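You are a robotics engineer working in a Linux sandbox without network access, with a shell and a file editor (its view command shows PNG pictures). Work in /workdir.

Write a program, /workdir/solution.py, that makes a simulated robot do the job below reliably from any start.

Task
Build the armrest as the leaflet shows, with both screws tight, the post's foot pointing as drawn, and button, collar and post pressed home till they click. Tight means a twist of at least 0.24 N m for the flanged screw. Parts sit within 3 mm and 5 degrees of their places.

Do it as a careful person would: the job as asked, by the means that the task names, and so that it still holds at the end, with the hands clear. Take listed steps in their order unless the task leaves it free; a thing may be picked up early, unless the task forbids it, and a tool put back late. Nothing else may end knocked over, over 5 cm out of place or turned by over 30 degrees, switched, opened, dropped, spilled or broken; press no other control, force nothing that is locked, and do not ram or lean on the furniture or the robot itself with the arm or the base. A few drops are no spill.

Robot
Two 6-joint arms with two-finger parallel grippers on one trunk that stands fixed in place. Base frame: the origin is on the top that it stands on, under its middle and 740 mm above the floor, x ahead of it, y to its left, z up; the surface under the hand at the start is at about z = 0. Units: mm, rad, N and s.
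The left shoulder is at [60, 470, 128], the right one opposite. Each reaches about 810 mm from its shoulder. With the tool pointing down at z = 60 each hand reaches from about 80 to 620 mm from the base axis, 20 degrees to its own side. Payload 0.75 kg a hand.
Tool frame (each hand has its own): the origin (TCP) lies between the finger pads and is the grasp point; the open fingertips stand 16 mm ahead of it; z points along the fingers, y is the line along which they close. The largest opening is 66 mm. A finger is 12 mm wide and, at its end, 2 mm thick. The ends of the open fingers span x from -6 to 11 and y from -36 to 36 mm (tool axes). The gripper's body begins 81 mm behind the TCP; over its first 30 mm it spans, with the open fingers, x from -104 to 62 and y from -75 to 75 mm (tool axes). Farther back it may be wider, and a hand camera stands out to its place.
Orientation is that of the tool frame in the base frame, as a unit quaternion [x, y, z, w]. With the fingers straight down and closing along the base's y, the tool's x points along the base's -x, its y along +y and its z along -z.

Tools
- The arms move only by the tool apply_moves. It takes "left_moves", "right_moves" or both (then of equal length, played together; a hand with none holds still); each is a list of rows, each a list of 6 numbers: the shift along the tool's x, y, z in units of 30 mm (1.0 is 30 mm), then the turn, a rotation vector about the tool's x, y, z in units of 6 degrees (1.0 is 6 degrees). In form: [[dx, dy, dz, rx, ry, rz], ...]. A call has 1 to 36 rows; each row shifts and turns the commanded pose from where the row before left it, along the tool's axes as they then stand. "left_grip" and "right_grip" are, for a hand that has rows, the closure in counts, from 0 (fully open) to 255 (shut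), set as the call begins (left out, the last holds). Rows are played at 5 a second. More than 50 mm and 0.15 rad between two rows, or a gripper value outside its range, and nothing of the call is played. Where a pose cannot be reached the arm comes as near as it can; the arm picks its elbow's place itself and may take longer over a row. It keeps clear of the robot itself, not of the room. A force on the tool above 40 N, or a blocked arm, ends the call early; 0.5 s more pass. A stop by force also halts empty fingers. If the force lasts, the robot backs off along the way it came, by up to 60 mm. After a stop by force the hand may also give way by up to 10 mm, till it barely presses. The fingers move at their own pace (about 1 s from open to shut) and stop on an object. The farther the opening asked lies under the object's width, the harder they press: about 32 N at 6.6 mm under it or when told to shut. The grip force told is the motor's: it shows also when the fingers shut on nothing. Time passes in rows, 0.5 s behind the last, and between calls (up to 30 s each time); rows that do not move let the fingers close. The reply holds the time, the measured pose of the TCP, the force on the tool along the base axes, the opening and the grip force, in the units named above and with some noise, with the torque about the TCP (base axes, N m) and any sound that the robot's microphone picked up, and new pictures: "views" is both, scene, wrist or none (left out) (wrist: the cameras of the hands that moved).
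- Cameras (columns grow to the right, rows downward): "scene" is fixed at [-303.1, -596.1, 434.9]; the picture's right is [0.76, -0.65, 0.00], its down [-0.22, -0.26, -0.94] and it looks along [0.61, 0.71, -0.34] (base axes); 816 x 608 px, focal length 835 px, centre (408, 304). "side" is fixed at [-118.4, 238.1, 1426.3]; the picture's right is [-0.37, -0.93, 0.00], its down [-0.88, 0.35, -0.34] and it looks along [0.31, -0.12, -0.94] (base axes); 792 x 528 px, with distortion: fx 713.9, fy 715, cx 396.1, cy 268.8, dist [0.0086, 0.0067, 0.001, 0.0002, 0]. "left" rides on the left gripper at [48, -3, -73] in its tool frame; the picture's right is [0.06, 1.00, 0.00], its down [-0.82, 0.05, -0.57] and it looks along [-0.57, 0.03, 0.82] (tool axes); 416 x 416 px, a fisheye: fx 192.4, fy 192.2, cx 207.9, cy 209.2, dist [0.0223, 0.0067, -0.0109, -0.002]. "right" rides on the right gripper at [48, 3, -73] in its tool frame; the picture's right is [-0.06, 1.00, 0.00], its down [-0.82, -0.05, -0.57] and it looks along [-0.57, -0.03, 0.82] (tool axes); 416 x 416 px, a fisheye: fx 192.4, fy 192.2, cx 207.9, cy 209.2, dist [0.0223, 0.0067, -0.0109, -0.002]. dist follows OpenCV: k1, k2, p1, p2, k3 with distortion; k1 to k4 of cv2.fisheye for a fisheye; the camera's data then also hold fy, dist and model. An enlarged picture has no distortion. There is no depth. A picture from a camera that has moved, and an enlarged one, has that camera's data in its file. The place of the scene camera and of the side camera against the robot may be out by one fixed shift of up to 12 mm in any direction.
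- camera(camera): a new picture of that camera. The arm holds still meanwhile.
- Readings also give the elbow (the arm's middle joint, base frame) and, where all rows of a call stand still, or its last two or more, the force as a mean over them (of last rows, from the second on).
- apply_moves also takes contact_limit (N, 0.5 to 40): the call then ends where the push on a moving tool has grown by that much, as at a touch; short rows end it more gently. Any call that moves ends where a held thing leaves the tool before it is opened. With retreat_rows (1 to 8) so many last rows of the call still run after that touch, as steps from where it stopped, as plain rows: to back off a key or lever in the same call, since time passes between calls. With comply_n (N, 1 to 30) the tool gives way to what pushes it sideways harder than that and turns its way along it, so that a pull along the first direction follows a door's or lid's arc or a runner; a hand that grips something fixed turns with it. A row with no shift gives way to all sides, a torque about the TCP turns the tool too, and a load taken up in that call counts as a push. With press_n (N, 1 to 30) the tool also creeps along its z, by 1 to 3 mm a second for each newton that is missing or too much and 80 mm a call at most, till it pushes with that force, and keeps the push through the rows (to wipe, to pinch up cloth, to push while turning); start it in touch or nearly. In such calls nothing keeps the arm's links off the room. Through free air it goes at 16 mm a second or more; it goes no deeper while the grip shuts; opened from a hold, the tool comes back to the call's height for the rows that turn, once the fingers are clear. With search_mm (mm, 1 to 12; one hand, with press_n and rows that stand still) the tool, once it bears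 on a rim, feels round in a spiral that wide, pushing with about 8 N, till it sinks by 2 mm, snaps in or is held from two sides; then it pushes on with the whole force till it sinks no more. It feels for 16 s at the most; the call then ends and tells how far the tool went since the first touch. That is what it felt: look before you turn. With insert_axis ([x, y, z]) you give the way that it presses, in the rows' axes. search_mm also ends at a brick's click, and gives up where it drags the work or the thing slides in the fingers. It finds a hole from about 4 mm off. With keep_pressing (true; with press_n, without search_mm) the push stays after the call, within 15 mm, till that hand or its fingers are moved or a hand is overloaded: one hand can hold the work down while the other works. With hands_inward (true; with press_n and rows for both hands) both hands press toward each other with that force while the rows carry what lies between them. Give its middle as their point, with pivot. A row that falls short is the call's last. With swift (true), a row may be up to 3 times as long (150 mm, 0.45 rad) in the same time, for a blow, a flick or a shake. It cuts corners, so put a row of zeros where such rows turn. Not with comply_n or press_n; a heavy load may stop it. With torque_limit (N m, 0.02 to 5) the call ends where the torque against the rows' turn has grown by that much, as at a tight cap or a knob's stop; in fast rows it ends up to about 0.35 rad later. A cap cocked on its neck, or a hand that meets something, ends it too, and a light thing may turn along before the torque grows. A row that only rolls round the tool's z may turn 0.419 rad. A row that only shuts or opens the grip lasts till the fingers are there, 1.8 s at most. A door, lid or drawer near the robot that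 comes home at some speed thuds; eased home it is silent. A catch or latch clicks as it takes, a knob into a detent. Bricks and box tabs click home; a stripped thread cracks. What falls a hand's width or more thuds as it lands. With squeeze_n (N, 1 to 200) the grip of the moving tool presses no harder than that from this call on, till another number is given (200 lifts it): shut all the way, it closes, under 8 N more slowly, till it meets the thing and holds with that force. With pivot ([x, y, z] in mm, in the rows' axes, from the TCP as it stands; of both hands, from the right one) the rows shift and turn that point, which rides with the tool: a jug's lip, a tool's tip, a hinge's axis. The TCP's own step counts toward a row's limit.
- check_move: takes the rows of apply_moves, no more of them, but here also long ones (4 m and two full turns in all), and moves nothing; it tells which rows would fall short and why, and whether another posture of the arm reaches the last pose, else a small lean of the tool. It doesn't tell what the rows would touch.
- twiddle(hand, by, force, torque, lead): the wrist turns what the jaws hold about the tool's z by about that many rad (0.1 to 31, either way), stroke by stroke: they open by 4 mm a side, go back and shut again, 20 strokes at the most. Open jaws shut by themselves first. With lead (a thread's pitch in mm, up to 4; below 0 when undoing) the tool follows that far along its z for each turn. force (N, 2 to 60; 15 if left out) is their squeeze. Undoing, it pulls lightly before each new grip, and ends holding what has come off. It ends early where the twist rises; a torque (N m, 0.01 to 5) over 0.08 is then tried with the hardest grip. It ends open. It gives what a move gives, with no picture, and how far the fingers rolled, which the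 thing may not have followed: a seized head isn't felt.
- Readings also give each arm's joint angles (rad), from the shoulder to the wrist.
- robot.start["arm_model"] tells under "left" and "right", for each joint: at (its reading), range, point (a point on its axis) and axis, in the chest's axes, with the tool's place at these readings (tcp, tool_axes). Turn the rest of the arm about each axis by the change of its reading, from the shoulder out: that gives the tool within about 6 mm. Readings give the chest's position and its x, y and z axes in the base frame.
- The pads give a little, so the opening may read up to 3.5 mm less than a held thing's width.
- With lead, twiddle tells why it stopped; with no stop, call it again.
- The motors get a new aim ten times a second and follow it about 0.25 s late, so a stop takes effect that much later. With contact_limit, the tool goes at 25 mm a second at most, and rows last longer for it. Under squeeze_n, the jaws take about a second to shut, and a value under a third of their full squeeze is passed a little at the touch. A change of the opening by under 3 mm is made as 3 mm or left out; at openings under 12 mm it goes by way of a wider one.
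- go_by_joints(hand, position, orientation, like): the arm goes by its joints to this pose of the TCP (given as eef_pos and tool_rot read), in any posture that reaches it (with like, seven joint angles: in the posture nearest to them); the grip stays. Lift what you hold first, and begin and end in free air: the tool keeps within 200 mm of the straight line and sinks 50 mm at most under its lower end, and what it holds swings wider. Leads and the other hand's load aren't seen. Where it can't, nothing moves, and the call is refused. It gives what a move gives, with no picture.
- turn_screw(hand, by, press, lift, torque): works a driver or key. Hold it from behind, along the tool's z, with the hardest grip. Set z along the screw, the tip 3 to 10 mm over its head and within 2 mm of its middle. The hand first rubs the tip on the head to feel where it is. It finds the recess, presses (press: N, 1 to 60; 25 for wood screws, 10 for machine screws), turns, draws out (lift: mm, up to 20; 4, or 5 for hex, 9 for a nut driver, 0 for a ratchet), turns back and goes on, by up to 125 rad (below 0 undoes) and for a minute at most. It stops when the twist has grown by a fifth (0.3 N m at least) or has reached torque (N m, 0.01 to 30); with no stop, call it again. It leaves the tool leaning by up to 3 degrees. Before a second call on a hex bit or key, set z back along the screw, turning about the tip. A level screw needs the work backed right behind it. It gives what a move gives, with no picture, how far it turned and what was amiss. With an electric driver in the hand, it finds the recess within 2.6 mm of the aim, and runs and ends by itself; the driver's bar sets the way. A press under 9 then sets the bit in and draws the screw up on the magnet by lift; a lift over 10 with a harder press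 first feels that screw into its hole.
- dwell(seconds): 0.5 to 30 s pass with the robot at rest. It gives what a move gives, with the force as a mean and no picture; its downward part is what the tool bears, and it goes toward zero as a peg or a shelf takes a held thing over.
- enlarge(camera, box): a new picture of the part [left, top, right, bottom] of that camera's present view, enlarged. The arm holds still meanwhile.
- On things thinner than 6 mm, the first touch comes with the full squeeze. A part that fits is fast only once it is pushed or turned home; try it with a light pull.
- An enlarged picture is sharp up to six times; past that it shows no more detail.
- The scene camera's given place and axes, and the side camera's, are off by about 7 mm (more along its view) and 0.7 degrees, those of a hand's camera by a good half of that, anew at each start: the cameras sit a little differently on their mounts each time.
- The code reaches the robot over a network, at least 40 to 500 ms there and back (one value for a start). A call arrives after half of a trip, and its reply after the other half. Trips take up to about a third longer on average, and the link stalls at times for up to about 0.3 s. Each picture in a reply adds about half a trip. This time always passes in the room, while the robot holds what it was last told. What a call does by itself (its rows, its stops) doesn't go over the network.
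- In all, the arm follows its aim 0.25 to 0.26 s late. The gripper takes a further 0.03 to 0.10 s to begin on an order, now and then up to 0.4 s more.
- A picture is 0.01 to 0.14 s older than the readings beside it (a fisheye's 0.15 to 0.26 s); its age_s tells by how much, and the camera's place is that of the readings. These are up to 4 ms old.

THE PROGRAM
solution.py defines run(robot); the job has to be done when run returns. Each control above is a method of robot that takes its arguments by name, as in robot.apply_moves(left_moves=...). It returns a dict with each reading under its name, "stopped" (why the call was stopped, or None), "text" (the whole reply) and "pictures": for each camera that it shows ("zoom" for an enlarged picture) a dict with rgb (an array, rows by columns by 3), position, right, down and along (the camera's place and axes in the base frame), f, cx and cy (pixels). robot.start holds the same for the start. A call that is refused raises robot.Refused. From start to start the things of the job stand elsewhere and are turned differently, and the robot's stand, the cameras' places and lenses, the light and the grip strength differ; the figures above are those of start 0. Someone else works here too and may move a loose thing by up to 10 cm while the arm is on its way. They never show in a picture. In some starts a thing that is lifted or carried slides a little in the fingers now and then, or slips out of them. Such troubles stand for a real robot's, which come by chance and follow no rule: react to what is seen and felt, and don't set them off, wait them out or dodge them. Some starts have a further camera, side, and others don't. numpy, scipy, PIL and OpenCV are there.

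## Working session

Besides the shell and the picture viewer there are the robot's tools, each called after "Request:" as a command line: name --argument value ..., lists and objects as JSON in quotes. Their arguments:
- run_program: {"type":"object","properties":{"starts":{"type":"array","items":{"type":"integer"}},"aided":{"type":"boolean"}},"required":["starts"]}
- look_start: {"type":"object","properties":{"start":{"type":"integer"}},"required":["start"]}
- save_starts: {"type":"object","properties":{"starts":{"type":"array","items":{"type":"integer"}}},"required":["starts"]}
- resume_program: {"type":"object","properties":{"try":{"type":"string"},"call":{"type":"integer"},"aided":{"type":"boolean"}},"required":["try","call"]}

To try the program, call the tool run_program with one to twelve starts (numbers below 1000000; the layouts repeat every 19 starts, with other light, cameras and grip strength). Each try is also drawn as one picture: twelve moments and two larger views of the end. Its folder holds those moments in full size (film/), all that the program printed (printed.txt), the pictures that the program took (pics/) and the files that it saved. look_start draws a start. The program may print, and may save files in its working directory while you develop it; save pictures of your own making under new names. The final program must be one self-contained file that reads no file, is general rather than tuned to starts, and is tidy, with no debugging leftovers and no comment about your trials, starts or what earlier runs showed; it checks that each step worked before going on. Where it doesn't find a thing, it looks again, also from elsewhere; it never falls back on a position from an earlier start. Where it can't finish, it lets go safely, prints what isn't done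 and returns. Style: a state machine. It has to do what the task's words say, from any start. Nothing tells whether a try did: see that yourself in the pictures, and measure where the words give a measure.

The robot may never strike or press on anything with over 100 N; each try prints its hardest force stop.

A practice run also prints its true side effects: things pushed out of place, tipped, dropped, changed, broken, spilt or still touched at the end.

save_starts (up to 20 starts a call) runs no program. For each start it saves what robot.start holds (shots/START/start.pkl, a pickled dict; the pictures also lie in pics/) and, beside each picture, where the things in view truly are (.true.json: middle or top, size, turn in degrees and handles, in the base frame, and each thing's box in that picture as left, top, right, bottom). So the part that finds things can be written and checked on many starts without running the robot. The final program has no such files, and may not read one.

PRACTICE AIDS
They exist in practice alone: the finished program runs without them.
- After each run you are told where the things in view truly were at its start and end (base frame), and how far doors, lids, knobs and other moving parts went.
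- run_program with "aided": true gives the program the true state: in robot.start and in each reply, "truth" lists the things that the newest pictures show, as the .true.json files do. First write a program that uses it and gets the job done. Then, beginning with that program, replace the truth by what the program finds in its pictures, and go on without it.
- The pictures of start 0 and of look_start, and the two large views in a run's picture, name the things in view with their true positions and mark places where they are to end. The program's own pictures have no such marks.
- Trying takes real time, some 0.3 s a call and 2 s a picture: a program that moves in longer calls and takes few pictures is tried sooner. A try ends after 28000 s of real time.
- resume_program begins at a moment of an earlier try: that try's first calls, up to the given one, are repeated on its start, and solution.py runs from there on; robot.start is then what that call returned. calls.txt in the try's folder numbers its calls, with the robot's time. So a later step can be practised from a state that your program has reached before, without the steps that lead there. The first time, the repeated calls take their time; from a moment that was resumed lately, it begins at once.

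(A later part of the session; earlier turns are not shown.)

```bash
cd /workdir/dev; cat m_skill.py m_stock.py
```

```text
from m_stock import *


# ---------------------------------------------------------------------------
# Handling: taking a part, turning it over if need be, putting it down
# ---------------------------------------------------------------------------
class Handler(Finder):
    SNUG = (4, 2.5)         # how far each finger opens where a part is let go

    def inspect(self, hand, thing):
        """Measures a loose thing from where the hand stands; tells whether it is still there."""
        kind = thing.kind
        self.look(hand, (thing.middle, kind.radius + 16))
        sights, fits = [self.sight(hand.views[-1], thing)], []
        for start in [thing.T] if kind.flip is None else [thing.T, thing.T @ kind.flip]:
            prior = spread((8, 8, 0.7 * kind.lean), (kind.lean, kind.lean, 8), offset=start[:3, :3] @ kind.middle)
            fits.append(scored(sights, kind, self.match(hand, thing, kind.resting(start), prior)))
        fit = max(fits, key=lambda fit: fit.score)
        self.note("inspect", hand, thing, fit)
        if fit.score > (1.1 if kind.levels else 0.75):
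            thing.T = fit.T
            self.turned_round(hand, thing)
        else:
            thing.lose()
        return thing.T is not None

    def turned_round(self, hand, thing):
        """Whether a part's key shows at its other end; if so, its pose is put right."""
        key, screens, evidence = thing.kind.key, self.screens(thing), []
        poses = [thing.T, thing.T @ pose(R=about(EZ, 180))]
        for T in poses if key else ():
            view = hand.picture(apply(T, key.rows[:, :3].mean(0)), 26)
            hand.views.remove(view)
            share = fit_shape([view], key, T, spread(1, 0.2), screens, (9, 5, 3)).share
            evidence.append((share - 0.4) * len(seen_edges(view, key, T, screens)[0]))
            self.note("key", hand, share, evidence[-1])
        if key and evidence[1] > evidence[0] + 8:
            thing.T = poses[1]
        return thing.T is poses[1]

    def measure_hold(self, hand):
        """Measures how the part sits in the fingers, from the present pictures; it may have slid or swung."""
        T, thing = hand.T, hand.held
        place, pinch = T @ hand.hold, apply(T @ hand.hold, hand.source.grasp.point)
        lever = pinch - place[:3, 3]
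        prior = spread((2, 0.8, 2), (2, 5, 2), T[:3, :3], lever) + hand.felt * spread((99, 99, 0.3), 99)
        if thing.kind.ragged:
            prior += spread((99, 99, 0.2), 99, frame(pinch - (T @ hand.mount)[:3, 3], T[:3, 1]), lever)
        fit = self.match(hand, thing, place, prior)
        if fit.share < 0.6:
            prior = spread((4, 0.8, 4), (3, 9, 3), T[:3, :3], lever)
            for swing in (0, 20, -20):
                other = self.match(hand, thing, pose(pinch, about(T[:3, 1], swing)) @ pose(-pinch) @ place, prior)
                fit = other if other.share > fit.share + 0.12 and other.count > 0.8 * fit.count else fit
        self.note("hold", hand, thing, fit)
        if fit.share > 0.35:
            hand.hold = inv(T) @ fit.T
        return fit.share > 0.35

    def tool_for(self, hand, place):
        """The tool's pose that puts the held part at a place."""
        return hand.held.kind.nearest(place, hand.T @ hand.hold) @ inv(hand.hold)

    # -- taking --------------------------------------------------------------
    def fetch(self, thing, offers):
        """Takes a thing with one of the grasps that `offers` lists, with their costs, for each hand."""
        for _ in range(7):
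            if thing.T is None:
                self.search()
            if thing.T is None:
                if not self.move_aside(self.post):
                    raise Trouble(f"the {thing.kind.name} is nowhere to be seen")
                continue
            if any(self.burdens(other, thing) and self.move_aside(other, thing) for other in self.loose(but=thing)):
                continue
            take = self.best_take(thing, thing.T, offers)
            if take is None:
                self.rearrange(thing, offers)
            elif self.pick(thing, take):
                return take.hand
        raise Trouble(f"the {thing.kind.name} could not be taken")

    def loose(self, but):
        return [thing for thing in self.things if thing is not but and not thing.fixed and thing.T is not None]

    def burdens(self, other, thing):
        """Whether lifting a thing would lift the other one too."""
        room, balls = Room([(other.kind.shape, other.T)]), thing.balls()
        lifted = min(room.clearance(balls + (0, 0, height, 0)) for height in range(6, 41, 3))
        return lifted < np.clip(room.clearance(balls), 0, 3) - 2.5

    def best_take(self, thing, place, offers, **options):
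        takes = [Planner(self, hand, thing).cheapest(costs, thing.kind.alike(place), **options) for hand, costs in offers.items()]
        return min((take for take in takes if take), key=lambda take: take.cost, default=None)

    def pick(self, thing, stance):
        """Tells whether the thing is in the hand; if not, where it lies has been measured anew."""
        hand, grasp = stance.hand, stance.grasp
        self.note("pick", hand, thing.kind.name, grasp.width, angle(stance.T[:3, 2], -EZ), stance.cost, stance.opening)
        self.attempt = stance
        self.travel(hand, stance.backed, stance.opening)
        if not self.inspect(hand, thing):
            return False
        place = thing.kind.nearest(thing.T, stance.place)
        T = place @ grasp.tool
        if (max(apart(T, stance.T)) > 12 or hand.line(T) is None or hand.joints_for(shifted(T, 28 * EZ)) is None
                or min(Planner(self, hand, thing).elbow_room(T, stance.opening, place)) < -1.2):
            return False
        hand.move(T @ pose(-16 * EZ))
        hand.settle(T @ pose(-16 * EZ), TIP, 1.8, 2, within=4)
        hand.move(T, 6)
        hand.settle(T, TIP, 1.0, 1.5, within=1.0)
        if grasp.ledge:
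            hand.lower(apply(T, TIP)[2] - grasp.ledge - 1.5, TIP, 4)
        self.note("at grasp", hand, gap(hand.T @ pose(TIP), T @ pose(TIP))[:3], hand.force)
        hand.pause(opening=0, squeeze_n=200)
        hand.pause()
        self.note("closed", hand, hand.opening, hand.squeeze, grasp.width)
        if abs(hand.opening - grasp.width + 1.5) > 4:
            hand.pause(opening=stance.opening)
            hand.back_off(Stance.BACK)
            hand.mishaps[grasp] += 1
            thing.lose()
            return False
        stance.place, stance.T, hold = place, T, inv(hand.T) @ place
        if thing is self.driver and self.home is None:
            self.home = place
        hand.held, hand.hold, hand.source, hand.felt = thing, shifted(hold, -apply(hold, grasp.point)[1] * EY), stance, False
        hand.move(shifted(hand.T, 28 * EZ), 8)
        if not self.still_holds(hand):
            raise Trouble(f"the {thing.kind.name} slipped out of the fingers")
        return True

    def still_holds(self, hand):
        """Whether the fingers still have their part; if not, it counts as lost."""
        if hand.held and hand.opening < 2:
            hand.held.T = self.where(hand.held)
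            hand.held.lose()
            hand.held = None
        return hand.held is not None

    # -- putting down ----------------------------------------------------------
    def release(self, hand, opening):
        hand.held.T, hand.held = self.where(hand.held), None
        hand.pause(opening=opening)
        hand.back_off(Stance.BACK)

    def put(self, stance):
        """Sets the held thing down gently in this stance."""
        hand, thing = stance.hand, stance.hand.held
        self.travel(hand, stance.lifted)
        self.look(hand, (apply(self.where(thing), thing.kind.middle), thing.kind.radius + 14))
        self.measure_hold(hand)
        T = self.tool_for(hand, stance.place)
        fingers = placed_balls(T, hand_balls(stance.opening))
        T = shifted(T, max(0, 1 - (fingers[:, 2] - fingers[:, 3]).min()) * EZ)
        if max(apart(T, stance.T)) > 30 or hand.line(shifted(T, 8 * EZ)) is None or hand.joints_for(T) is None:
            T = stance.T
        hand.move(hand.over(T, TIP, 9), 6)
        hand.lower(apply(T, TIP)[2], TIP, 5)
        self.note("put", hand, thing.kind.name, apply(hand.T, TIP) - apply(T, TIP), hand.force)
        self.release(hand, stance.opening)
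        thing.lose()

    def let_go(self, hand):
        """The last resort: lowers the held thing where the hand is till it touches, and opens."""
        thing = hand.held
        for _ in range(30):
            if not hand.touching and apply(self.where(thing), thing.kind.points)[:, 2].min() > 1:
                hand.glide([hand.sunk(8, TIP)], 4, free=False)
        self.release(hand, hand.opening + 9)
        thing.lose()

    def free_spots(self, thing, crews, shun=None):
        """Roomy spots on the bench, the handiest first. A hand of each crew reaches them; none is near the thing to shun."""
        room = Planner(self, self.hands[0], thing).room
        grid = level_grid(np.arange(110, 560, 15), np.arange(-420, 421, 15), 0).reshape(-1, 3)
        free = room.distances(grid + 10 * EZ, slice(None)).min(0)
        worth = np.minimum(free, thing.kind.radius + 45) - 0.04 * np.linalg.norm(grid - thing.middle, axis=1)
        worth[free < 0.4 * thing.kind.radius + 22] = -np.inf
        for crew in crews:
            worth -= np.min([hand.chain.strain(grid) for hand in crew], 0)
        if shun:
            worth[Room([(shun.kind.shape, shun.T)]).distances(grid, slice(None)).min(0) < thing.kind.radius + 85] = -np.inf
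        for _ in range(14):
            if np.isfinite(worth.max()):
                spot = grid[worth.argmax()]
                worth[np.linalg.norm(grid - spot, axis=1) < 55] = -np.inf
                yield spot

    def placings(self, thing, spot):
        """The poses in which a thing can be let go on a spot, each with the pose that it then rests in."""
        kind, room = thing.kind, Planner(self, self.hands[0], thing).room
        for start in kind.rests + kind.topples:
            rest = max(kind.rests, key=lambda rest: np.sum(rest[:3, :3] * start[:3, :3]))
            for yaw in [0] if kind.round and abs(start[2, 2]) > 0.99 else range(0, 360, 30):
                spin = pose(spot, about(EZ, yaw))
                if room.clearance(Thing(kind, spin @ start).balls(), 20) > 12:
                    yield spin @ start, spin @ rest

    def plan_shift(self, thing, start, offers=None, shun=None, shifts=1):
        """Cost and stances of taking a thing from `start` to a free spot, or None.

        With `offers`, one of those grasps is to suit the thing after so many shifts."""
        planners = [Planner(self, hand, thing) for hand in self.hands]
        takes = {planner: found for planner in planners if (found := planner.stances(thing.kind.alike(start)))}
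        crews = [[planner.hand for planner in takes]]
        if offers and shifts == 1:
            crews.append([hand for hand in offers if offers[hand]])
        plans = []
        for count, spot in enumerate(self.free_spots(thing, crews, shun) if all(crews) else ()):
            for place, rest in self.placings(thing, spot):
                puts = [(planner.cheapest({grasp: take.cost for grasp, take in found.items()}, thing.kind.alike(place), plays=self.SNUG), found)
                        for planner, found in takes.items()]
                for put, found in puts:
                    if put and shifts > 1:
                        if self.plan_shift(thing, rest, offers, shun):
                            return put.cost, found[put.grasp], put
                    elif onward := put and (self.best_take(thing, rest, offers) if offers else put):
                        plans.append((put.cost + onward.cost + count / 2, found[put.grasp], put))
            if count >= 3 and (plans or shifts > 1):
                break
        return min(plans, key=lambda plan: plan[0], default=None)

    def shift(self, thing, plan):
        """Carries out such a plan. Things that lay close may have been propped, so they are looked for anew."""
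        _, take, put = plan
        if self.pick(thing, take):
            near = Room([(thing.kind.shape, take.place)])
            self.put(put)
            for other in self.loose(but=thing):
                if near.clearance(other.balls()) < 4:
                    other.lose()
            self.search()

    def move_aside(self, thing, shun=None):
        """Tells whether there was a way to take a thing elsewhere."""
        plan = None if thing.fixed or thing.T is None else self.plan_shift(thing, thing.T, shun=shun)
        if plan:
            self.shift(thing, plan)
        return plan is not None

    def hinders(self, other, thing):
        """Whether a thing could be taken somehow if the other were not there."""
        T, other.T = other.T, None
        free = self.best_take(thing, thing.T, {hand: dict.fromkeys(thing.kind.grasps, 0) for hand in self.hands})
        other.T = T
        return free is not None

    def rearrange(self, thing, offers, shun=None):
        """Lays a thing so that it can be taken as needed, or clears away the part that is in the way."""
        plan = self.plan_shift(thing, thing.T, offers, shun) or self.plan_shift(thing, thing.T, offers, shun, 2)
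        if plan:
            self.shift(thing, plan)
            return
        gaps = {other: Room([(other.kind.shape, other.T)]).clearance(thing.balls(), 90) for other in self.loose(but=thing)}
        near = (other for other in sorted(gaps, key=gaps.get) if gaps[other] < 4 or (gaps[other] < 80 and self.hinders(other, thing)))
        if not any(self.move_aside(other, thing) for other in near):
            thing.lose()
            raise Trouble(f"no hand can take the {thing.kind.name} as it lies")

    def homes(self):
        """Poses that count as the screwdriver's place, in groups, the nearest first."""
        for far in (0, 12, 25):
            yield [T for way in range(0, 360, 45 if far else 360) for T in DRIVER.alike(shifted(self.home, far * about(EZ, way) @ EX))]

    def put_back(self, hand):
        """Sets the held thing down: the screwdriver in its place, a part where it was taken or on a free spot."""
        thing, stance = hand.held, hand.source
        if thing is self.driver:
            groups = self.homes()
        elif apply(stance.place, thing.kind.points)[:, 2].min() > 30:
            groups = ([T for place, _ in self.placings(thing, spot) for T in thing.kind.alike(place)] for spot in self.free_spots(thing, [[hand]]))
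        else:
            groups = ()
        puts = (Planner(self, hand, thing).cheapest({stance.grasp: 0}, places, plays=self.SNUG) for places in groups)
        self.put(next((put for put in puts if put), stance))
from m_move import *


# ---------------------------------------------------------------------------
# Taking stock: finding the jig, the leaflet and every loose thing
# ---------------------------------------------------------------------------
class Finder(Mover):
    # Rounds of points to look at from afar, in the jig's frame, each with the hand's turn.
    OUTLOOKS = ([(-170, -130, 15), (130, -140, 70), (-170, 130, 15), (130, 140, 70)],
                [(0, -330, 40), (150, -20, 40), (-200, -260, -30), (-190, 0, 60), (0, 330, 40)])

    def find_fixtures(self, pictures):
        """Lays the jig's frame by the given pictures, then ties both hands to it. Returns their wide views."""
        fits = {name: find_jig(View(picture), self.jig_shape) for name, picture in pictures.items()}
        most = max(fit.count for fit in fits.values())
        fits = {name: fit for name, fit in fits.items() if fit.share > 0.5 and fit.count > 0.3 * most}
        if self.jig is None:
            if not fits:
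                raise Trouble("the pad is not to be seen")
            yaw = np.average([heading(fit.T[:3, 0]) for fit in fits.values()], weights=[1 if name in self.lens else 20 for name in fits])
            self.jig = pose(np.mean([fit.p for fit in fits.values()], 0) * (1, 1, 0), about(EZ, yaw))
            self.pad.T = self.jig.copy()
        views = [self.tie(hand) for hand in sorted(self.hands, key=lambda hand: apart(hand.T, self.jig)[0])]
        self.find_leaflet(views)
        return views

    def tie(self, hand):
        """Ties a hand to the jig, from where it stands or else from over the jig. Returns its wide view."""
        side = np.sign(hand.chain.shoulder[1])
        for attempt in range(4):
            if attempt or math.dist(hand.T[:2, 3], self.jig[:2, 3]) > 240:
                over = pose(apply(self.jig, (-50, side * (130 - 20 * attempt), 235)), about(EZ, -12 * side * attempt) @ DOWN)
                self.travel(hand, hand.joints_for(over, Planner.POSTURE))
            hand.pause(opening=Hand.OPEN)
            if (hand.calibrate_mount() or attempt > 1) and self.look(hand, (apply(self.jig, (-20, 0, 10)), 170)):
                return hand.views[0]
        raise Trouble(f"the {hand.side} hand does not see the jig")

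    def find_leaflet(self, views):
        """The leaflet's stand is the one tall thing near the work."""
        self.leaflet.T = None
        sights = [self.sight(view) for view in views]
        places = level_grid(self.jig[0, 3] + np.arange(90, 280, 5), np.arange(-520, 100, 5), 0).reshape(-1, 3)
        for T in propose(sights, LEAFLET, LEAFLET.rests[0], places, range(-20, 21, 2))[:1]:
            fit = fit_shape(views, LEAFLET.shape, T, spread((8, 8, 0.5), (0.3, 0.3, 3)), self.screens(), (8, 5, 3))
            self.note("leaflet", None, fit.p, fit.share, likeness(sights, LEAFLET.marks, fit.T[:3, :3], fit.p[None])[0])
            if likeness(sights, LEAFLET.marks, fit.T[:3, :3], fit.p[None])[0] > 0.5:
                self.leaflet.T = fit.T
                return
        raise Trouble("the leaflet is not to be seen")

    def missing(self):
        return [thing for thing in self.things if thing.T is None]

    def search(self, views=()):
        """Looks for all missing things: first where they last were, then all over the bench."""
        views, tried = list(views), []
        rounds = [[(thing.last * (1, 1, 0), turn) for thing in self.missing() if thing.last is not None for turn in (10, 80)]]
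        rounds += [[(apply(self.jig, (x, y, 0)), turn) for x, y, turn in outlooks] for outlooks in self.OUTLOOKS]
        for outlooks in rounds:
            if outlooks and self.missing():
                for point, turn in outlooks:
                    hand = self.glance(point, 290, turn)
                    views += hand.views[:1] if hand else []
                for thing in self.missing():
                    if thing.kind.levels and views:
                        self.spot_large(thing, views)
                self.spot_small(views, tried)

    def spot_large(self, thing, views):
        sights, best = [self.sight(view) for view in views], Fit(np.eye(4))
        for k, level in enumerate(thing.kind.levels):
            if best.score < (1.6 if k == 1 else 1.3):
                places = level_grid(np.arange(90, 720, 6), np.arange(-500, 560, 6), level).reshape(-1, 3)
                best = max(recognise(sights, thing.kind, places, self.screens()) + [best], key=lambda fit: fit.score)
        if thing.kind.flip is not None and best.score > 0:
            start = thing.kind.resting(best.T @ thing.kind.flip)
            other = best_fit(views, thing.kind.shape, start, spread((6, 6, 1.5), (1.5, 1.5, 5), offset=best.T[:3, 3] / 2 - start[:3, 3] / 2), self.screens())
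            best = max(best, scored(sights, thing.kind, other), key=lambda fit: fit.score)
        self.note("large", None, thing, best)
        if best.score > 1.1:
            thing.T = thing.kind.resting(best.T)

    def spot_small(self, views, tried):
        """Goes to the patches that most views agree on and sees what they are."""
        for _ in range(9):
            if all(thing.kind.levels for thing in self.missing()):
                return
            patches = [(*middle, min(1, area / 120), k) for k, view in enumerate(views)
                       for middle, area in self.sight(view).patches()
                       if area < 6000 and all(np.linalg.norm(middle - spot) > 24 for spot in tried)]
            if not patches:
                return
            points, weights, owners = np.split(np.array(patches), (3, 4), 1)
            near = (np.linalg.norm(points[:, None] - points, axis=2) < 20) * weights.T
            support = sum((near * (owners.T == k)).max(1) for k in range(len(views)))
            if support.max() < 0.6:
                return
            tried.append(np.average(points, 0, near[support.argmax()]))
            self.examine(tried[-1], views, min(support.max(), 4))

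    def examine(self, spot, views, support):
        """Tells from close by, and if need be from several sides, which small part lies at a spot, and how."""
        loose = [thing for thing in self.things if not thing.fixed and not thing.kind.levels]
        places = footings(self.jig_shape, self.jig, spot, 34, 2)
        for thing in (self.plate, self.sleeve):
            if thing.fixed:
                tops = footings(thing.kind.shape, thing.T, spot, 34, 2)
                places = np.r_[places, tops[tops[:, 2] > 0]]
        sights, options, ranked = [], [], []
        for turn in (70, -10, 130):
            hand = self.glance(spot, 190, turn, 28)
            if hand is None:
                continue
            views.append(hand.views[0])
            sights.append(self.sight(hand.views[-1]))
            for kind in dict.fromkeys(thing.kind for thing in loose):
                fits = recognise(sights[-1:], kind, places, self.screens(), range(0, 360, 15))
                options += [(kind, rest, fit.T) for rest, fit in enumerate(fits) if fit.score > 0.45]
            ranked = sorted(((self.weigh(sights, kind, T) + 0.15 * (rest == 0), kind.name, rest, k)
                             for k, (kind, rest, T) in enumerate(options)), reverse=True)
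            self.note("examine", hand, spot, support, [(name, rest, round(score, 2)) for score, name, rest, _ in ranked[:4]], [(options[k][0], options[k][2]) for *_, k in ranked[:1]])
            if not ranked or ranked[0][0] < 0.6:
                return
            rival = next((option[0] for option in ranked if option[1:3] != ranked[0][1:3]), 0)
            if ranked[0][0] > 1.9 - 0.5 * len(sights) and ranked[0][0] - rival > 0.35 / len(sights) ** 2:
                break
        if ranked and ranked[0][0] + 0.15 * support > 1.3:
            kind, _, T = options[ranked[0][3]]
            thing = min((thing for thing in loose if thing.kind is kind),
                        key=lambda thing: -1 if thing.T is None else np.linalg.norm(thing.middle - spot))
            if thing.T is None or ranked[0][0] > 1.6:
                thing.T = T

    def weigh(self, sights, kind, T):
        """The mean score of a pose over pictures that may each be a little off."""
        prior = spread((2.5, 2.5, 1), (kind.lean, kind.lean, 4))
        fits = [fit_shape([sight.view], kind.shape, T, prior, self.screens(), (9, 6, 4, 2.5)) for sight in sights]
        return np.mean([scored([sight], kind, fit).score for sight, fit in zip(sights, fits)])

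    def find_studs(self):
        """Measures just where the pad's studs stand."""
        hand = self.glance(apply(self.pad.T, (0, 0, STUD_TOP)), 210, 20)
        if hand is None:
            raise Trouble("no hand can look at the pad")
        for y in (STUD, -STUD):
            hand.picture(apply(self.pad.T, (0, y, 45)), 18)
        if not self.refit(hand, self.pad, 2.5):
            raise Trouble("the pad's studs are not to be seen")
```

```bash
cd /workdir; cat dev/aid.py; cat tmp/lg.sh; grep -c " turn " runs/051_*/log.txt; grep -h "" runs/051_*/printed.txt | cut -c1-150 | sort | uniq -c | sort -rn | head -30
```

```text
from m_job import *
import pickle, os, sys, copy, time, traceback
from util import overlay, tile
np.set_printoptions(linewidth=200,suppress=True,precision=1)
DEG=vec(1,1,1,57.3,57.3,57.3)
NAMES={'backing plate':PLATE,'arm sleeve':SLEEVE,'button spring':SPRING,'flanged screw':SCREW,'height button':BUTTON,'guide collar':COLLAR,'arm post':POST,'cross screwdriver':DRIVER,'arm pad':PAD}
KINDS={k.name:k for k in (PAD,PLATE,SLEEVE,SCREW,SPRING,BUTTON,COLLAR,POST,DRIVER,LEAFLET,STAND)}
class Rec:
    """dev wrapper: counts calls, remembers truth"""
    def __init__(s,robot,n=0):
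        s.r=robot; s.Refused=robot.Refused; s.start=robot.start; s.n=n; s.time=robot.start.get('time_s',0); s.last=robot.start; s.truth=robot.start.get('truth',[]); s.out=open('log.txt','w',buffering=1); s.trace=open('trace.txt','w',buffering=1); s.fits=open('fits.pkl','wb')
    def __getattr__(s,name):
        def f(**k):
            if time.time()-T0>REAL_LIMIT: raise RuntimeError('real time is up')
            r=getattr(s.r,name)(**k); s.n+=1
            for cam,p in r.get('pictures',{}).items(): p['file']='%03d_%s'%(s.n,cam)
            if 'time_s' in r: s.time=r['time_s']; s.last=r
            if r.get('truth') and r.get('pictures'): s.truth=(r['truth']+s.truth)[:60]
            if r.get('stopped') or 'heard' in r:
                print(f'  [{s.n} {name}]',r.get('stopped'),r.get('heard'),file=s.out)
            return r
        return f
def fmt(x):
    if isinstance(x,(float,np.floating)): return '%.2f'%x
    if isinstance(x,np.ndarray): return '['+' '.join('%.1f'%v if np.abs(x).max()>2 else '%.2f'%v for v in x)+']'
    return str(x)
_send,_view=Hand.send,View.__init__
def traced(h,aims,opening=None,free=True,**o):
    a0,q0=h.aim.copy(),h.q.copy(); m=lambda x:' '.join('%4.0f'%(1e3*v) for v in x)
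    try: return _send(h,aims,opening,free,**o)
    finally:
        r=h.cell.robot; pt=h.hold[:3,3] if h.held else TIP
        if hasattr(r,'trace'): print('%d %s %2d %-10s da %s |dq %s |a-q %s |ld %s |'%(r.n,h.side[0],len(aims),sys._getframe(2).f_code.co_name[:10],m(h.aim-a0),m(h.q-q0),m(h.aim-h.q),m(h.band(h.q)[0])),fmt(apply(h.T,pt)),fmt(h.force),'%.2f'%h.torque[2],h.opening,file=r.trace)
def viewed(v,picture):
    _view(v,picture); v.file=picture.get('file')
Hand.send,View.__init__=traced,viewed
class DevJob(Job):
    shots=0; shift0=None; until=None
    def true_of(s,kind,p):
        ts=[t for t in s.robot.truth if NAMES.get(t['name']) is kind]
        if s.shift0 is None:
            pad=[t for t in s.robot.start.get('truth',[]) if t['name']=='arm pad']
            if not pad or s.jig is None: return ''
            s.shift0=s.jig@pose(-vec(*pad[0]['centre'])*(1,1,0))
        if not ts: return ''
        if kind is SCREW: ts=[t for t in ts if np.linalg.norm(apply(s.shift0,t['centre'])-p)<40] or ts
        t=ts[0]; e=p-apply(s.shift0,t['centre'])
        return 'ERR %s yaw %d tilt %d z %s'%(fmt(e),t['yaw'],t['tilt'],t['foot_top_z'][0])
    def note(s,tag,hand=None,*a):
        try: s.note1(tag,hand,*a)
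        except Exception: traceback.print_exc(file=s.robot.out)
        if tag=='state':
            s.checkpoint(a[0])
            if a[0]==s.until: s.state=State.DONE
    def note1(s,tag,hand,*a):
        head=f'{s.robot.n} {s.robot.time:.0f}s {tag} {hand.side[0] if hand else ""}'; out=s.robot.out
        if a and isinstance(a[-1],Fit):
            thing,f=a; s.shots+=1; was=s.where(thing); p=apply(f.T,thing.kind.middle)
            print(head,thing.kind.name,'sh %.2f n %d sc %.2f'%(f.share,f.count,f.score),'moved',fmt(np.r_[p-apply(was,thing.kind.middle),gap(f.T,was)[3:]*57.3]) if was is not None else '','p',fmt(p),'tilt %.0f'%angle(f.T[:3,2],EZ),s.true_of(thing.kind,p),f'#{s.shots}',file=out)
            if hand:
                V=sorted(hand.views,key=lambda v:v.f)
                items=[(thing.kind.shape,f.T)]+[(sh,T) for sh,T,g in s.screens(thing)]
                tile([overlay(v,items) for v in V],len(V),f'n{s.shots:03d}_{tag}.jpg')
        elif tag=='examine':
            s.shots+=1; best=a[3]
            print(head,fmt(a[0]),fmt(a[1]),' '.join('%s%d:%.2f'%(x[0][:3],x[1],x[2]) for x in a[2]),*[s.true_of(k,apply(T,k.middle)) for k,T in best],f'#{s.shots}',file=out)
            tile([overlay(v,[(k.shape,T) for k,T in best]) for v in hand.views],2,f'n{s.shots:03d}_{tag}.jpg')
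        else: print(head,*[fmt(x) for x in a],file=out)
    def match(s,hand,thing,start,prior,*a,**k):
        fit=super().match(hand,thing,start,prior,*a,**k)
        pack=lambda v:(v.file,v.T,np.packbits(v.valid))
        s.true_of(thing.kind,start[:3,3])
        pickle.dump(dict(n=s.robot.n,by=sys._getframe(1).f_code.co_name,kind=thing.kind.name,start=start,prior=prior,a=a,k=k,views=[pack(v) for v in hand.views],T=hand.T,mount=hand.mount,
            things=[(t.kind.name,s.where(t)) for t in s.things if t is not thing and t.T is not None],jig=s.jig,fit=(fit.T,fit.share,fit.count),shift0=s.shift0,
            truth=[t for t in s.robot.truth if NAMES.get(t['name']) is thing.kind][:2]),s.robot.fits); s.robot.fits.flush()
        return fit
    def run(s):
        try: super().run()
        except Exception:
            traceback.print_exc(file=s.robot.out); print('CRASH',traceback.format_exc().strip().split('\n')[-1][:200])
    def recover(s):
        print(s.robot.n,'TROUBLE',s.state.name,traceback.format_exc().strip().split('\n')[-1],[l.split(' in ')[-1] for l in traceback.format_exc().split('\n') if ' in ' in l and 'File' in l],file=s.robot.out)
        super().recover()
    def checkpoint(s,tag=''):
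        r=s.robot; s.robot=None; views=[h.views for h in s.hands]
        for h in s.hands: h.views=[]
        pickle.dump(s,open(f'ck_{r.n}.pkl','wb')); s.robot=r
        for h,v in zip(s.hands,views): h.views=v
        print('checkpoint',r.n,tag,'real %.0f cpu %.0f'%(time.time()-T0,time.process_time()),file=r.out)
T0=time.time()
REAL_LIMIT=2500
def restore(robot,path):
    c=pickle.load(open(path,'rb')); c.robot=Rec(robot,int(path.split('_')[-1][:-4]))
    c.jig_shape,c.wall_shape,c.jig_spots=jig_shape(),wall_shape(),jig_spots_shape(); c.until=None
    for t in c.things: t.kind=KINDS[t.kind.name]
    c.__dict__.setdefault('home',None); c.__dict__.setdefault('clock',0); c.__dict__.setdefault('deadline',2800)
    for h in c.hands:
        if h.source and h.held: h.source.grasp=min(h.held.kind.grasps,key=lambda g:np.abs(g.tool-h.source.grasp.tool).sum())
    return c
def driver_pose(t): return pose((*t['centre'][:2],15.5),about(EZ,t['yaw']))@pose((100.5,0,0),about(EY,-90))
#!/bin/bash
# lg.sh RUN FROM TO : log lines of calls FROM..TO
awk -v a=$2 -v b=$3 '{n=$1; gsub(/\[/,"",n)} n+0>=a && n+0<=b' /workdir/runs/$1/log.txt | grep -v " stroke " | sed -e 's/the commanded pose is now the measured one//; s/(the readings are from after the stop)//; s/ sc 0.00//; s/m_hand.//' | cut -c1-${4:-175}
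runs/051_start20/log.txt:13
runs/051_start23/log.txt:0
runs/051_start27/log.txt:0
runs/051_start29/log.txt:9
runs/051_start30/log.txt:31
runs/051_start31/log.txt:38
runs/051_start32/log.txt:7
runs/051_start33/log.txt:119
runs/051_start34/log.txt:37
runs/051_start35/log.txt:40
runs/051_start36/log.txt:68
runs/051_start37/log.txt:24
     24 pressing the post home: no hand can take the post as it lies
     11 laying the plate over the studs: no hand can take the plate as it lies
      9 tightening the screws: the screwdriver has swung in the fingers
      8 The armrest is built.
      5 setting the screws in: the screw does not go in
      3 pressing the collar home: the collar does not go in
      3 laying the plate over the studs: the left hand was stopped: stopped in row 6 (left hand): the held thing left the tool; the commanded pose is now the 
      3 laying the parts within reach: no hand can take the post as it lies
      2 setting the spring in: no hand can take the spring as it lies
      2 setting the sleeve over the studs: the sleeve does not go in
      2 setting the sleeve over the studs: the pad's studs are not to be seen
      2 setting the screws in: the screw is not in its place
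      2 setting the screws in: the screw could not be taken
      2 laying the plate over the studs: the plate does not go in
      2 laying the parts within reach: no hand can take the spring as it lies
      2 Not done: pressing the post home
      1 tightening the screws: the screwdriver's tip is not to be seen
      1 setting the spring in: the spring has shifted too far in the fingers
      1 setting the sleeve over the studs: the sleeve does not sit in the fingers as it should
      1 setting the screws in: the right hand was stopped: stopped in row 8 (right hand): the force on the tool passed its limit at 41 N (the readings are fro
      1 setting the screws in: the right hand was stopped: stopped in row 20 (right hand): the held thing left the tool; the commanded pose is now the measure
      1 pressing the collar home: the collar is not down in its place
      1 freeing the right hand: the right hand was stopped: stopped in row 26 (right hand): the held thing left the tool; the commanded pose is now the measur
      1 Not done: laying the plate over the studs; setting the sleeve over the studs; setting the screws in; running the screws down; tightening the screws; p
```

```bash
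cd /workdir/dev; cat m_parts.py m_plan.py
```

```text
from m_shapes import *


# ---------------------------------------------------------------------------
# The parts: how each can be held, and how it can rest on the bench
# ---------------------------------------------------------------------------
class Grasp:
    """The tool's pose in a part's frame, with the width that the fingers close on.

    The fingertips stand `aside` of the point. With a `ledge`, they sink by that much more, till they rest on the part."""

    def __init__(self, point, axes, width, bite, cost, aside=0.0, ledge=0.0):
        self.point, self.width, self.cost, self.ledge = vec(*point), width, cost, ledge
        self.tool = pose(self.point - axes @ (TIP - (aside, 0, bite)), axes)

    def least_cost(self, place):
        """What speaks against this grasp of a part in this place: chiefly how far the tool leans."""
        return self.cost + (math.degrees(math.acos(np.clip(-place[2, :3] @ self.tool[:3, 2], -1, 1))) / 25) ** 2


def pinches(point, width, bite, tilts, across=(EY, -EY), toward=-EZ, cost=0.0, asides=(0,)):
    """Grasps whose fingertips pass a point by `bite`, coming along `toward` or tilted from it."""
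    return [Grasp(point, frame(about(y, tilt) @ toward, y), width, bite, cost, aside)
            for y in across for tilt in tilts for aside in asides]


class Kind:
    """What is known of a sort of thing.

    `marks` are points inside it, by the colour that it has there. `rests` are the ways in which it lies still,
    the usual one first, and `topples` those from which it falls into one of them. A large thing is looked
    for at the heights `levels`, and may lean by about `lean` degrees. `pushes` hold the fingertips just over
    its top, and `in_hand` is its shape with the edges stressed that matter while it is held. A `ragged`
    outline does not tell how far off the thing is. `gleams` are points of bright steel on its top, and a
    `key` is the small shape by which alone its ends differ; turned by `flip` it looks much the same from afar.
    It has its `weight` in newtons, and the shoulder lifts it up to the load `reach`."""

    def __init__(self, name, shape, marks=None, grasps=(), rests=(), turns=1, reversible=False, topples=(), levels=(),
                 lean=1.5, pushes=(), in_hand=None, ragged=False, gleams=None, key=None, flip=None, weight=0.0, reach=0.93):
        self.name, self.shape, self.marks, self.grasps, self.round = name, shape, marks, grasps, turns > 2
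        self.levels, self.lean, self.pushes, self.in_hand = levels, lean, pushes, in_hand or shape
        self.ragged, self.gleams, self.key, self.flip, self.weight, self.reach = ragged, gleams, key, flip, weight, reach
        rims = [(x + r * c, y + r * s, z) for x, y, z0, z1, r0, r1, _ in shape.limbs
                for z, r in np.linspace((z0, r0), (z1, r1), 2 + int((z1 - z0) / 9)) for c, s in ((1, 0), (0, 1), (-1, 0), (0, -1))]
        points = np.r_[shape.rows[:, :3], np.reshape(rims, (-1, 3)), np.zeros((int(not len(shape.rows)), 3))]
        self.points = points[::len(points) // 120 + 1]
        self.middle = (points.min(0) + points.max(0)) / 2
        self.radius = np.linalg.norm(points - self.middle, axis=1).max()
        self.twins = [pose(R=about(EZ, 360 * k / turns)) for k in range(turns)]
        if reversible:
            self.twins += [pose(2 * self.middle[2] * EZ, about(EX, 180)) @ twin for twin in self.twins]
        self.rests, self.topples = ([pose(vec(*-(R @ self.middle)[:2], -(points @ R[2]).min()), R) for R in turned]
                                    for turned in (rests, topples))

    def alike(self, T):
        """All poses that look the same as this one."""
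        return [T @ twin for twin in self.twins]

    def nearest(self, T, wanted):
        """The pose that looks the same as T and is turned least from the wanted one."""
        best = max(self.alike(T), key=lambda option: np.sum(option[:3, :3] * wanted[:3, :3]))
        if self.round:
            best[:3, :3] = turn_onto(wanted[:3, 2], best[:3, 2]) @ wanted[:3, :3]
        return best

    def resting(self, T):
        """The pose near T in which the thing lies flat on a known level, or T if it seems propped."""
        ups = [(rest @ twin)[2, :3] for rest in self.rests for twin in self.twins]
        if self.round:
            ups = [about(EZ, heading(T[2]) - heading(up)) @ up for up in ups]
        up = T[:3, :3] @ max(ups, key=lambda up: up @ T[2, :3])
        middle = apply(T, self.middle)
        flat = pose(middle, turn_onto(up, EZ)) @ pose(-middle) @ T
        drop = min((level - apply(flat, self.points)[:, 2].min() for level in LEVELS), key=abs)
        return shifted(flat, drop * EZ) if abs(drop) < 5 and angle(up, EZ) < (12 if self.radius < 20 else 5.5) else T


class Thing:
    def __init__(self, kind, T=None, fixed=False):
        self.kind, self.T = kind, T
        self.fixed = fixed          # whether it is furniture, or part of the armrest by now
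        self.last = None            # where it was before it got lost

    @property
    def middle(self):
        return apply(self.T, self.kind.middle)

    def balls(self):
        return np.c_[apply(self.T, self.kind.points), np.zeros(len(self.kind.points))]

    def lose(self):
        if self.T is not None:
            self.last, self.T = self.middle, None


def tipped(*degrees, axis=EX):
    return [about(axis, d) for d in degrees]


def lattice(xs, ys, zs):
    return np.stack(np.meshgrid(xs, ys, zs, indexing="ij"), -1).reshape(-1, 3).astype(float)


def hoop(radius, zs, count=6):
    return np.array([about(EZ, 360 * k / count) @ (radius, 0, z) for k in range(count) for z in zs])


STEEP = (0, 10, -10, 20, -20, 30, -30, 40, -40, 48, -48, 60, -60)
ALL_ROUND = STEEP + (75, -75, 90, -90, 105, -105, 120, -120, 135, -135, 150, -150, 180)

PLATE = Kind(
    "plate", strap_shape(2.0, 4, 102, 24), {"pale": lattice((-98, -69, -41, -14, 14, 41, 69, 98), (-18, 18), 2)},
    pinches((0, 0, 2), 48, 4.5, STEEP[:7], (EY,)) + pinches((0, 0, 2), 48, 3, STEEP[:7], (EY,), cost=2)
    + pinches((0, 0, 2), 48, 0.6, (0,), (EY,), cost=4),
    tipped(0), 2, reversible=True, levels=(22, 0, 12, PAD_TOP, STUD_TOP))
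SLEEVE = Kind(
    "sleeve", sleeve_shape(),
    {"dark": np.r_[lattice((-94, -70, -40, 40, 70, 94), (-15, 15), 5), lattice((-19, 19), (-9, 9), (50, 92))]},
    pinches((0, 0, 70), 31.2, 4, STEEP) + pinches((0, 0, 70), 51.2, 4, STEEP[5:], (EX, -EX), cost=3),
    tipped(0, 96, -96), levels=(0, 12, 22, 42, STUD_TOP), key=boss_shape())
SCREW = Kind(
    "screw", screw_shape(), {"grey": np.r_[hoop(8, [12.5]), lattice(0, 0, (2, 7, 15))]},
    pinches((0, 0, 12.6), 20, 3.6, STEEP, (EY,)) + pinches((0, 0, 5), 5.7, 2.5, (130, -135, 150, -150, 165, -165, 180), (EY,))
    + pinches((0, 0, 12.6), 20, 3.2, STEEP[:5], (EY,), cost=4, asides=(3, -3)) + [Grasp((0, 0, 14.5), DOWN, 10.8, 0, 25, ledge=1.5)],
    tipped(0, 58, 180), 24, topples=tipped(85), gleams=hoop(8.5, [13], 20))
SPRING = Kind(
    "spring", spring_shape(), {"coiled": hoop(3.8, (2, 9, 17, 24), 4)},
    pinches((0, 0, 18), 11, 2.5, ALL_ROUND[:17], (EY,)) + pinches((0, 0, 18), 11, 0.5, STEEP[7:], (EY,), cost=1)
    + pinches((0, 0, 20), 11, 2.5, STEEP[:3], (EY,), cost=4, asides=(2.5, -2.5)),
    tipped(0, 90), 24, reversible=True, ragged=True, gleams=np.r_[hoop(5.2, [25.5], 20), hoop(4.2, [25.5], 20)])
BUTTON = Kind(
    "button", button_shape(), {"orange": hoop(11, (3, 19))},
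    pinches((0, 0, 12), 27, 4, ALL_ROUND, (EY,)), tipped(0, 180, 90), 24, pushes=pinches((0, 0, 26), 6, 0, STEEP[:7], (EY,)))
COLLAR = Kind(
    "collar", collar_shape(), {"grey": np.r_[lattice((-26, 26), (-15, 0, 15), (3, 15)), lattice((-9, 9), (-16, 16), (3, 15))]},
    pinches((0, 0, 9), 38.4, 4, ALL_ROUND, (EY,)) + pinches((0, 0, 9), 58.4, 4, ALL_ROUND, (EX,), cost=2)
    + pinches((0, 0, 15), 38.4, 2, STEEP[:9], (EY,), cost=6) + pinches((0, 0, 15), 58.4, 2, STEEP[:9], (EX,), cost=8),
    tipped(0, 180, 90) + tipped(90, axis=EY), 2, lean=3, pushes=pinches((0, 0, 21), 30, 0, STEEP[:7], (EY,)))
POST = Kind(
    "post", post_shape(), {"black": np.r_[lattice((-10, 10), 0, np.linspace(10, 144, 7)), lattice((-12, 12), (25, 50, 76), 152.5)]},
    [grasp for height, tilts, cost in ((122, (-17, -8, -28), 0), (111, (-17, -28), 1.5), (95, (0, 17, -17), 1),
                                       (70, (0, 17, -17), 3), (45, (0, 17, -17, 30, -30), 6))
     for s in (1, -1) for grasp in pinches((0, 0, height), 20, 8, tilts, (s * EY,), -s * EX, cost)],
    tipped(88.5, -88.5, axis=EY) + tipped(95, 180), levels=(0, 14, 40), lean=6, weight=4.0, reach=0.87,
    pushes=pinches((0, 0, 159), 24, 0, STEEP[:9], (EX, -EX)))
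DRIVING = [grasp for height, bite, cost in ((170, 9, 0), (170, 5, 1), (155, 7, 1.5))
           for grasp in pinches((0, 0, height), 33.2, bite, (-20,), (EY,), -EX, cost)]
DRIVER = Kind(
    "screwdriver", driver_shape(),
    {"yellow": lattice(0, (-7, 7), (108, 116, 190, 196)), "black": lattice(0, (-9, 9), (135, 155, 175)), "grey": lattice(0, 0, (30, 60, 85))},
    DRIVING + [grasp for height, width in ((188, 34), (160, 33), (135, 29), (110, 27))
               for grasp in pinches((0, 0, height), width, 5, (0, 30, -30), (EY,), -EX, 2)],
    tipped(-88.5, axis=EY), 24, levels=(0, 14, 40), in_hand=driver_shape(0.3, 0.6, 1, 4), flip=pose(304 * EZ, about(EX, 180)))
LEAFLET = Kind(
    "leaflet", leaflet_shape(),
    {"white": np.r_[lattice(2, np.linspace(-203, 203, 9), 5), lattice(20, (-203, 203), 40)],
     "bench": np.r_[lattice(-9, np.linspace(-203, 203, 9), 0), lattice((0, 15), (-222, 222), 0)]}, rests=tipped(0))
PAD = Kind("pad", studs_shape())
STAND = Kind("stand", stand_shape())
from m_hand import *
from m_parts import *


# ---------------------------------------------------------------------------
# Planning: clearance, routes, and stances for taking and leaving parts
# ---------------------------------------------------------------------------
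class Room:
    """The solids that one arm has to keep clear of."""

    def __init__(self, placed, balls=()):
        solids = []
        for shape, T in placed:
            solids += [(apply(T, middle), T[:3, :3], half, False) for middle, half in shape.boxes]
            solids += [(apply(T, (x, y, (z0 + z1) / 2)), T[:3, :3], vec(r, r, (z1 - z0) / 2), True) for x, y, r, z0, z1 in shape.drums]
        solids += [(ball[:3], np.eye(3), np.full(3, ball[3]), True) for ball in balls]
        self.middles, self.axes, self.halves, self.drums = (np.array(column) for column in zip(*solids))

    def distances(self, points, chosen):
        local = np.abs((points[None] - self.middles[chosen, None]) @ self.axes[chosen])
        drums = self.drums[chosen]
        local[drums, :, 0] = np.hypot(local[drums, :, 0], local[drums, :, 1])
        local[drums, :, 1] = 0
        out = local - self.halves[chosen, None]
        return np.linalg.norm(np.maximum(out, 0), axis=2) + np.minimum(out.max(2), 0)

    def clearance(self, balls, far=60.0):
        """The least distance of any of the balls from any solid, up to `far`."""
        middle = balls[:, :3].mean(0)
        extent = (np.linalg.norm(balls[:, :3] - middle, axis=1) + balls[:, 3]).max()
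        near = np.flatnonzero(self.distances(middle[None], slice(None))[:, 0] < extent + far)
        return min(far, (self.distances(balls[:, :3], near) - balls[:, 3]).min()) if len(near) else far


def placed_balls(T, balls):
    return np.c_[apply(T, balls[:, :3]), balls[:, 3]]


def arm_balls(hand, q):
    """Balls along the upper arm and the forearm."""
    q = q + hand.calibration.bend(q)
    elbow, wrist = hand.chain.links(q)[:2]
    shoulder = hand.chain.shoulder
    corner = shoulder + 300 * (rot_z(q[0]) @ rot_y(q[1]))[:, 2]
    centres = np.r_[np.linspace(shoulder, corner, 6), np.linspace(elbow, wrist, 7)]
    return np.c_[centres + hand.calibration.x[9:12], (28, 28, 28, 35, 45, 56, 55, 40, 28, 28, 28, 28, 28)]


def limb_balls(hand):
    """Balls round an arm and its gripper as they stand now."""
    return np.r_[arm_balls(hand, hand.q), placed_balls(hand.T, hand_balls(66)[-21:])] + (0, 0, 0, 15)


class Stance:
    """One hand at one grasp of a part in one place: joints there, backed off, and lifted."""
    BACK = 42.0

    def __init__(self, hand, grasp, place, joints, opening, cost):
        self.hand, self.grasp, self.place, self.opening, self.cost = hand, grasp, place, opening, cost
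        self.q, self.backed, self.lifted = joints
        self.T = place @ grasp.tool


class Planner:
    POSTURE = vec(0, 0.3, 1.3, 0, 1.5, 0)

    def __init__(self, cell, hand, thing=None):
        """Plans for this hand, with the thing it is about to move left out of the room."""
        self.cell, self.hand, self.thing = cell, hand, thing
        placed = [(t.kind.shape, t.T) for t in cell.things if t.T is not None and t is not thing and t is not hand.held]
        self.solids = placed + [(cell.jig_shape, cell.jig), (cell.wall_shape, cell.jig)]
        self.room = Room(self.solids)

    def joints(self, T, near=None):
        """Joint angles for a pose in the usual posture, well off the arm's limits."""
        hand = self.hand
        reach = T[:3, 3] - hand.chain.hand * T[:3, 2] - hand.chain.shoulder
        if np.linalg.norm(reach) > 640 or math.hypot(*reach[:2]) < 120 or math.hypot(*(T[:3, 3] - hand.chain.shoulder)[:2]) < 170:
            return None
        q = hand.joints_for(T, self.POSTURE if near is None else near, 0.12)
        if q is None or q[4] < 0.3 or abs(q[3]) > 2.3 or self.stretch(q) > 599:
            return None
        return q

    def stretch(self, q):
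        return np.linalg.norm(self.hand.chain.links(q + self.hand.calibration.bend(q))[1] - self.hand.chain.shoulder)

    def stance(self, grasp, place, lift=30.0, plays=(7, 5, 3.5)):
        """The stance for this grasp and place if the hand has room for it, else None."""
        T = place @ grasp.tool
        if T[2, 2] > (0.1 if T[2, 3] > 50 else -0.5) or abs(T[2, 1]) > 0.52:
            return None
        joints = []
        for goal in (T, T @ pose(-Stance.BACK * EZ), shifted(T, lift * EZ)):
            joints.append(self.joints(goal, joints[0] if joints else None))
            if joints[-1] is None or np.abs(joints[-1] - joints[0]).max() > 1.0:
                return None
        spare = self.thing.kind.reach - max(self.hand.calibration.loads(q)[1, 0] for q in joints[::2])
        if spare < 0 or self.room.clearance(arm_balls(self.hand, joints[0])) < 5:
            return None
        for play in (2.0,) if grasp.ledge else plays:
            opening = min(Hand.OPEN, round(grasp.width + 2 * play))
            low, room = self.elbow_room(T, opening, place)
            if min(low, room) > 0:
                stretch = max(self.stretch(q) for q in joints)
                cost = (grasp.least_cost(place) + (max(0, stretch - 560) / 25) ** 2 + 6 * max(0, 1 - spare / 0.08)
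                        + (plays[0] - play) / 2 + 1.5 * max(0, 1 - room / 8) + 2 * max(0, 1.5 - low)
                        + max(0, abs(joints[0][5]) - 2.2) + 2 * max(0, 0.7 - joints[0][4]) + self.hand.mishaps[grasp])
                return Stance(self.hand, grasp, place, joints, opening, cost)
        return None

    def elbow_room(self, T, opening, place):
        """What the gripper has to spare on its way into a grasp: over the bench, and from the things round about."""
        balls = hand_balls(opening)
        margins = np.interp(balls[:, 2], (-80, -20, 16), (7, 3, 1))
        low = (apply(T, balls[:, :3])[:, 2] - balls[:, 3] - 2 * (margins - 1)).min()
        if low < -2:
            return low, 0
        balls = np.c_[balls[:, :3], balls[:, 3] + margins]
        swept = np.vstack([placed_balls(T @ pose(-back * EZ), balls) for back in (0, 12, 28)])
        room = self.room.clearance(swept, 10)
        return low, room if room < -2 or Room([(self.thing.kind.shape, place)]).clearance(swept, 10) > 0 else -2

    def cheapest(self, offers, places, **options):
        """The best stance at any of the places, or None. `offers` tells what each grasp costs elsewhere."""
        pairs = [(extra + grasp.least_cost(place), grasp, place) for grasp, extra in offers.items() for place in places]
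        best = None
        for least, grasp, place in sorted(pairs, key=lambda pair: pair[0]):
            if best and least > best.cost - 0.05:
                break
            stance = self.stance(grasp, place, **options)
            if stance:
                stance.cost += offers[grasp]
                best = stance if not best or stance.cost < best.cost else best
        return best

    def stances(self, places, **options):
        """The cheapest stance for each grasp that has one."""
        found = {grasp: self.cheapest({grasp: 0}, places, **options) for grasp in self.thing.kind.grasps}
        return {grasp: stance for grasp, stance in found.items() if stance}

    def vantage(self, point, far, turn, slant=14):
        """Joint angles from which the camera sees a point `slant` off the tool's axis, the hand turned by about `turn`."""
        hand = self.hand
        outward = about(EZ, heading(point - hand.chain.shoulder))
        for lean, swing in sorted(((a, b) for a in (0, 15, 30, 45, -15) for b in (0, 30, -30, 70, -70)), key=lambda o: math.hypot(2 * o[0], o[1])):
            R = outward @ about(EY, -lean) @ about(EZ, turn + swing) @ DOWN
            T = pose(point - R @ (hand.mount[:3, 3] + far * about(EY, -slant) @ EZ), R)
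            q = self.joints(T)
            if q is not None and self.margin(q, hand.balls(Hand.OPEN), self.room) > 18:
                return q
        return None

    # -- routes ------------------------------------------------------------
    def margin(self, q, balls, room):
        """Clearance of the hand, its load and the arm; the bench counts half."""
        moved = placed_balls(self.hand.calibration.forward(q), balls)
        return min(room.clearance(moved, 35), room.clearance(arm_balls(self.hand, q), 35) + 10, (moved[:, 2] - moved[:, 3]).min() / 2)

    def raised(self, q, height):
        """The same pose higher up, drawn in toward the shoulder where the reach asks for it."""
        T = self.hand.calibration.forward(q)
        inward = unit((self.hand.chain.shoulder - T[:3, 3]) * (1, 1, 0))
        for pull in (0, 0.25, 0.5, 0.8):
            found = self.joints(shifted(T, height * (EZ + pull * inward)), q)
            if found is not None and np.abs(found - q).max() < 1.2:
                return found
        return None

    def route(self, goal, opening):
        """Joint angles along a roomy way to the goal, or None."""
        hand, start = self.hand, self.hand.q
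        balls = hand.balls(opening)
        room = Room(self.solids, limb_balls(self.cell.other(hand)))
        least = min(8, self.margin(start, balls, room) - 1.5, self.margin(goal, balls, room) - 1.5)
        legs = {}

        def leg(a, b):
            key = a.tobytes() + b.tobytes()
            if key not in legs:
                length = max(apart(hand.chain.forward(a), hand.chain.forward(b))[0], 200 * np.abs(b - a).max())
                path = np.linspace(a, b, int(length / 14) + 2)[1:]
                cost = length
                for q in path:
                    margin = self.margin(q, balls, room)
                    cost += length / len(path) * 12 * max(0, 1 - margin / 32) ** 2 if margin > least else math.inf
                    if cost == math.inf:
                        break
                legs[key] = (cost, list(path))
            return legs[key]

        def ends(q):
            return [[]] + [[up] for up in (self.raised(q, height) for height in (45, 100, 170)) if up is not None]

        firsts, lasts, best = ends(start), ends(goal), (math.inf, None)
        detours = [[]] + [[self.POSTURE * (0, 1, 1, 1, 1, 0) + (start + goal) / 2 * (1, 0, 0, 0, 0, 1) - (0, back, 0, 0, -back, 0)]
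                          for back in (0.1, 0.35, 0.6)]
        for detour in detours:
            for first in firsts:
                for last in lasts:
                    points = [start] + first + detour + last + [goal]
                    cost, path = 25.0 * len(points), []
                        if cost < best[0]:
                            cost, path = cost + leg(a, b)[0], path + leg(a, b)[1]
                    best = min(best, (cost, path), key=lambda option: option[0])
            if best[1] is not None:
                break
        return best[1]
```

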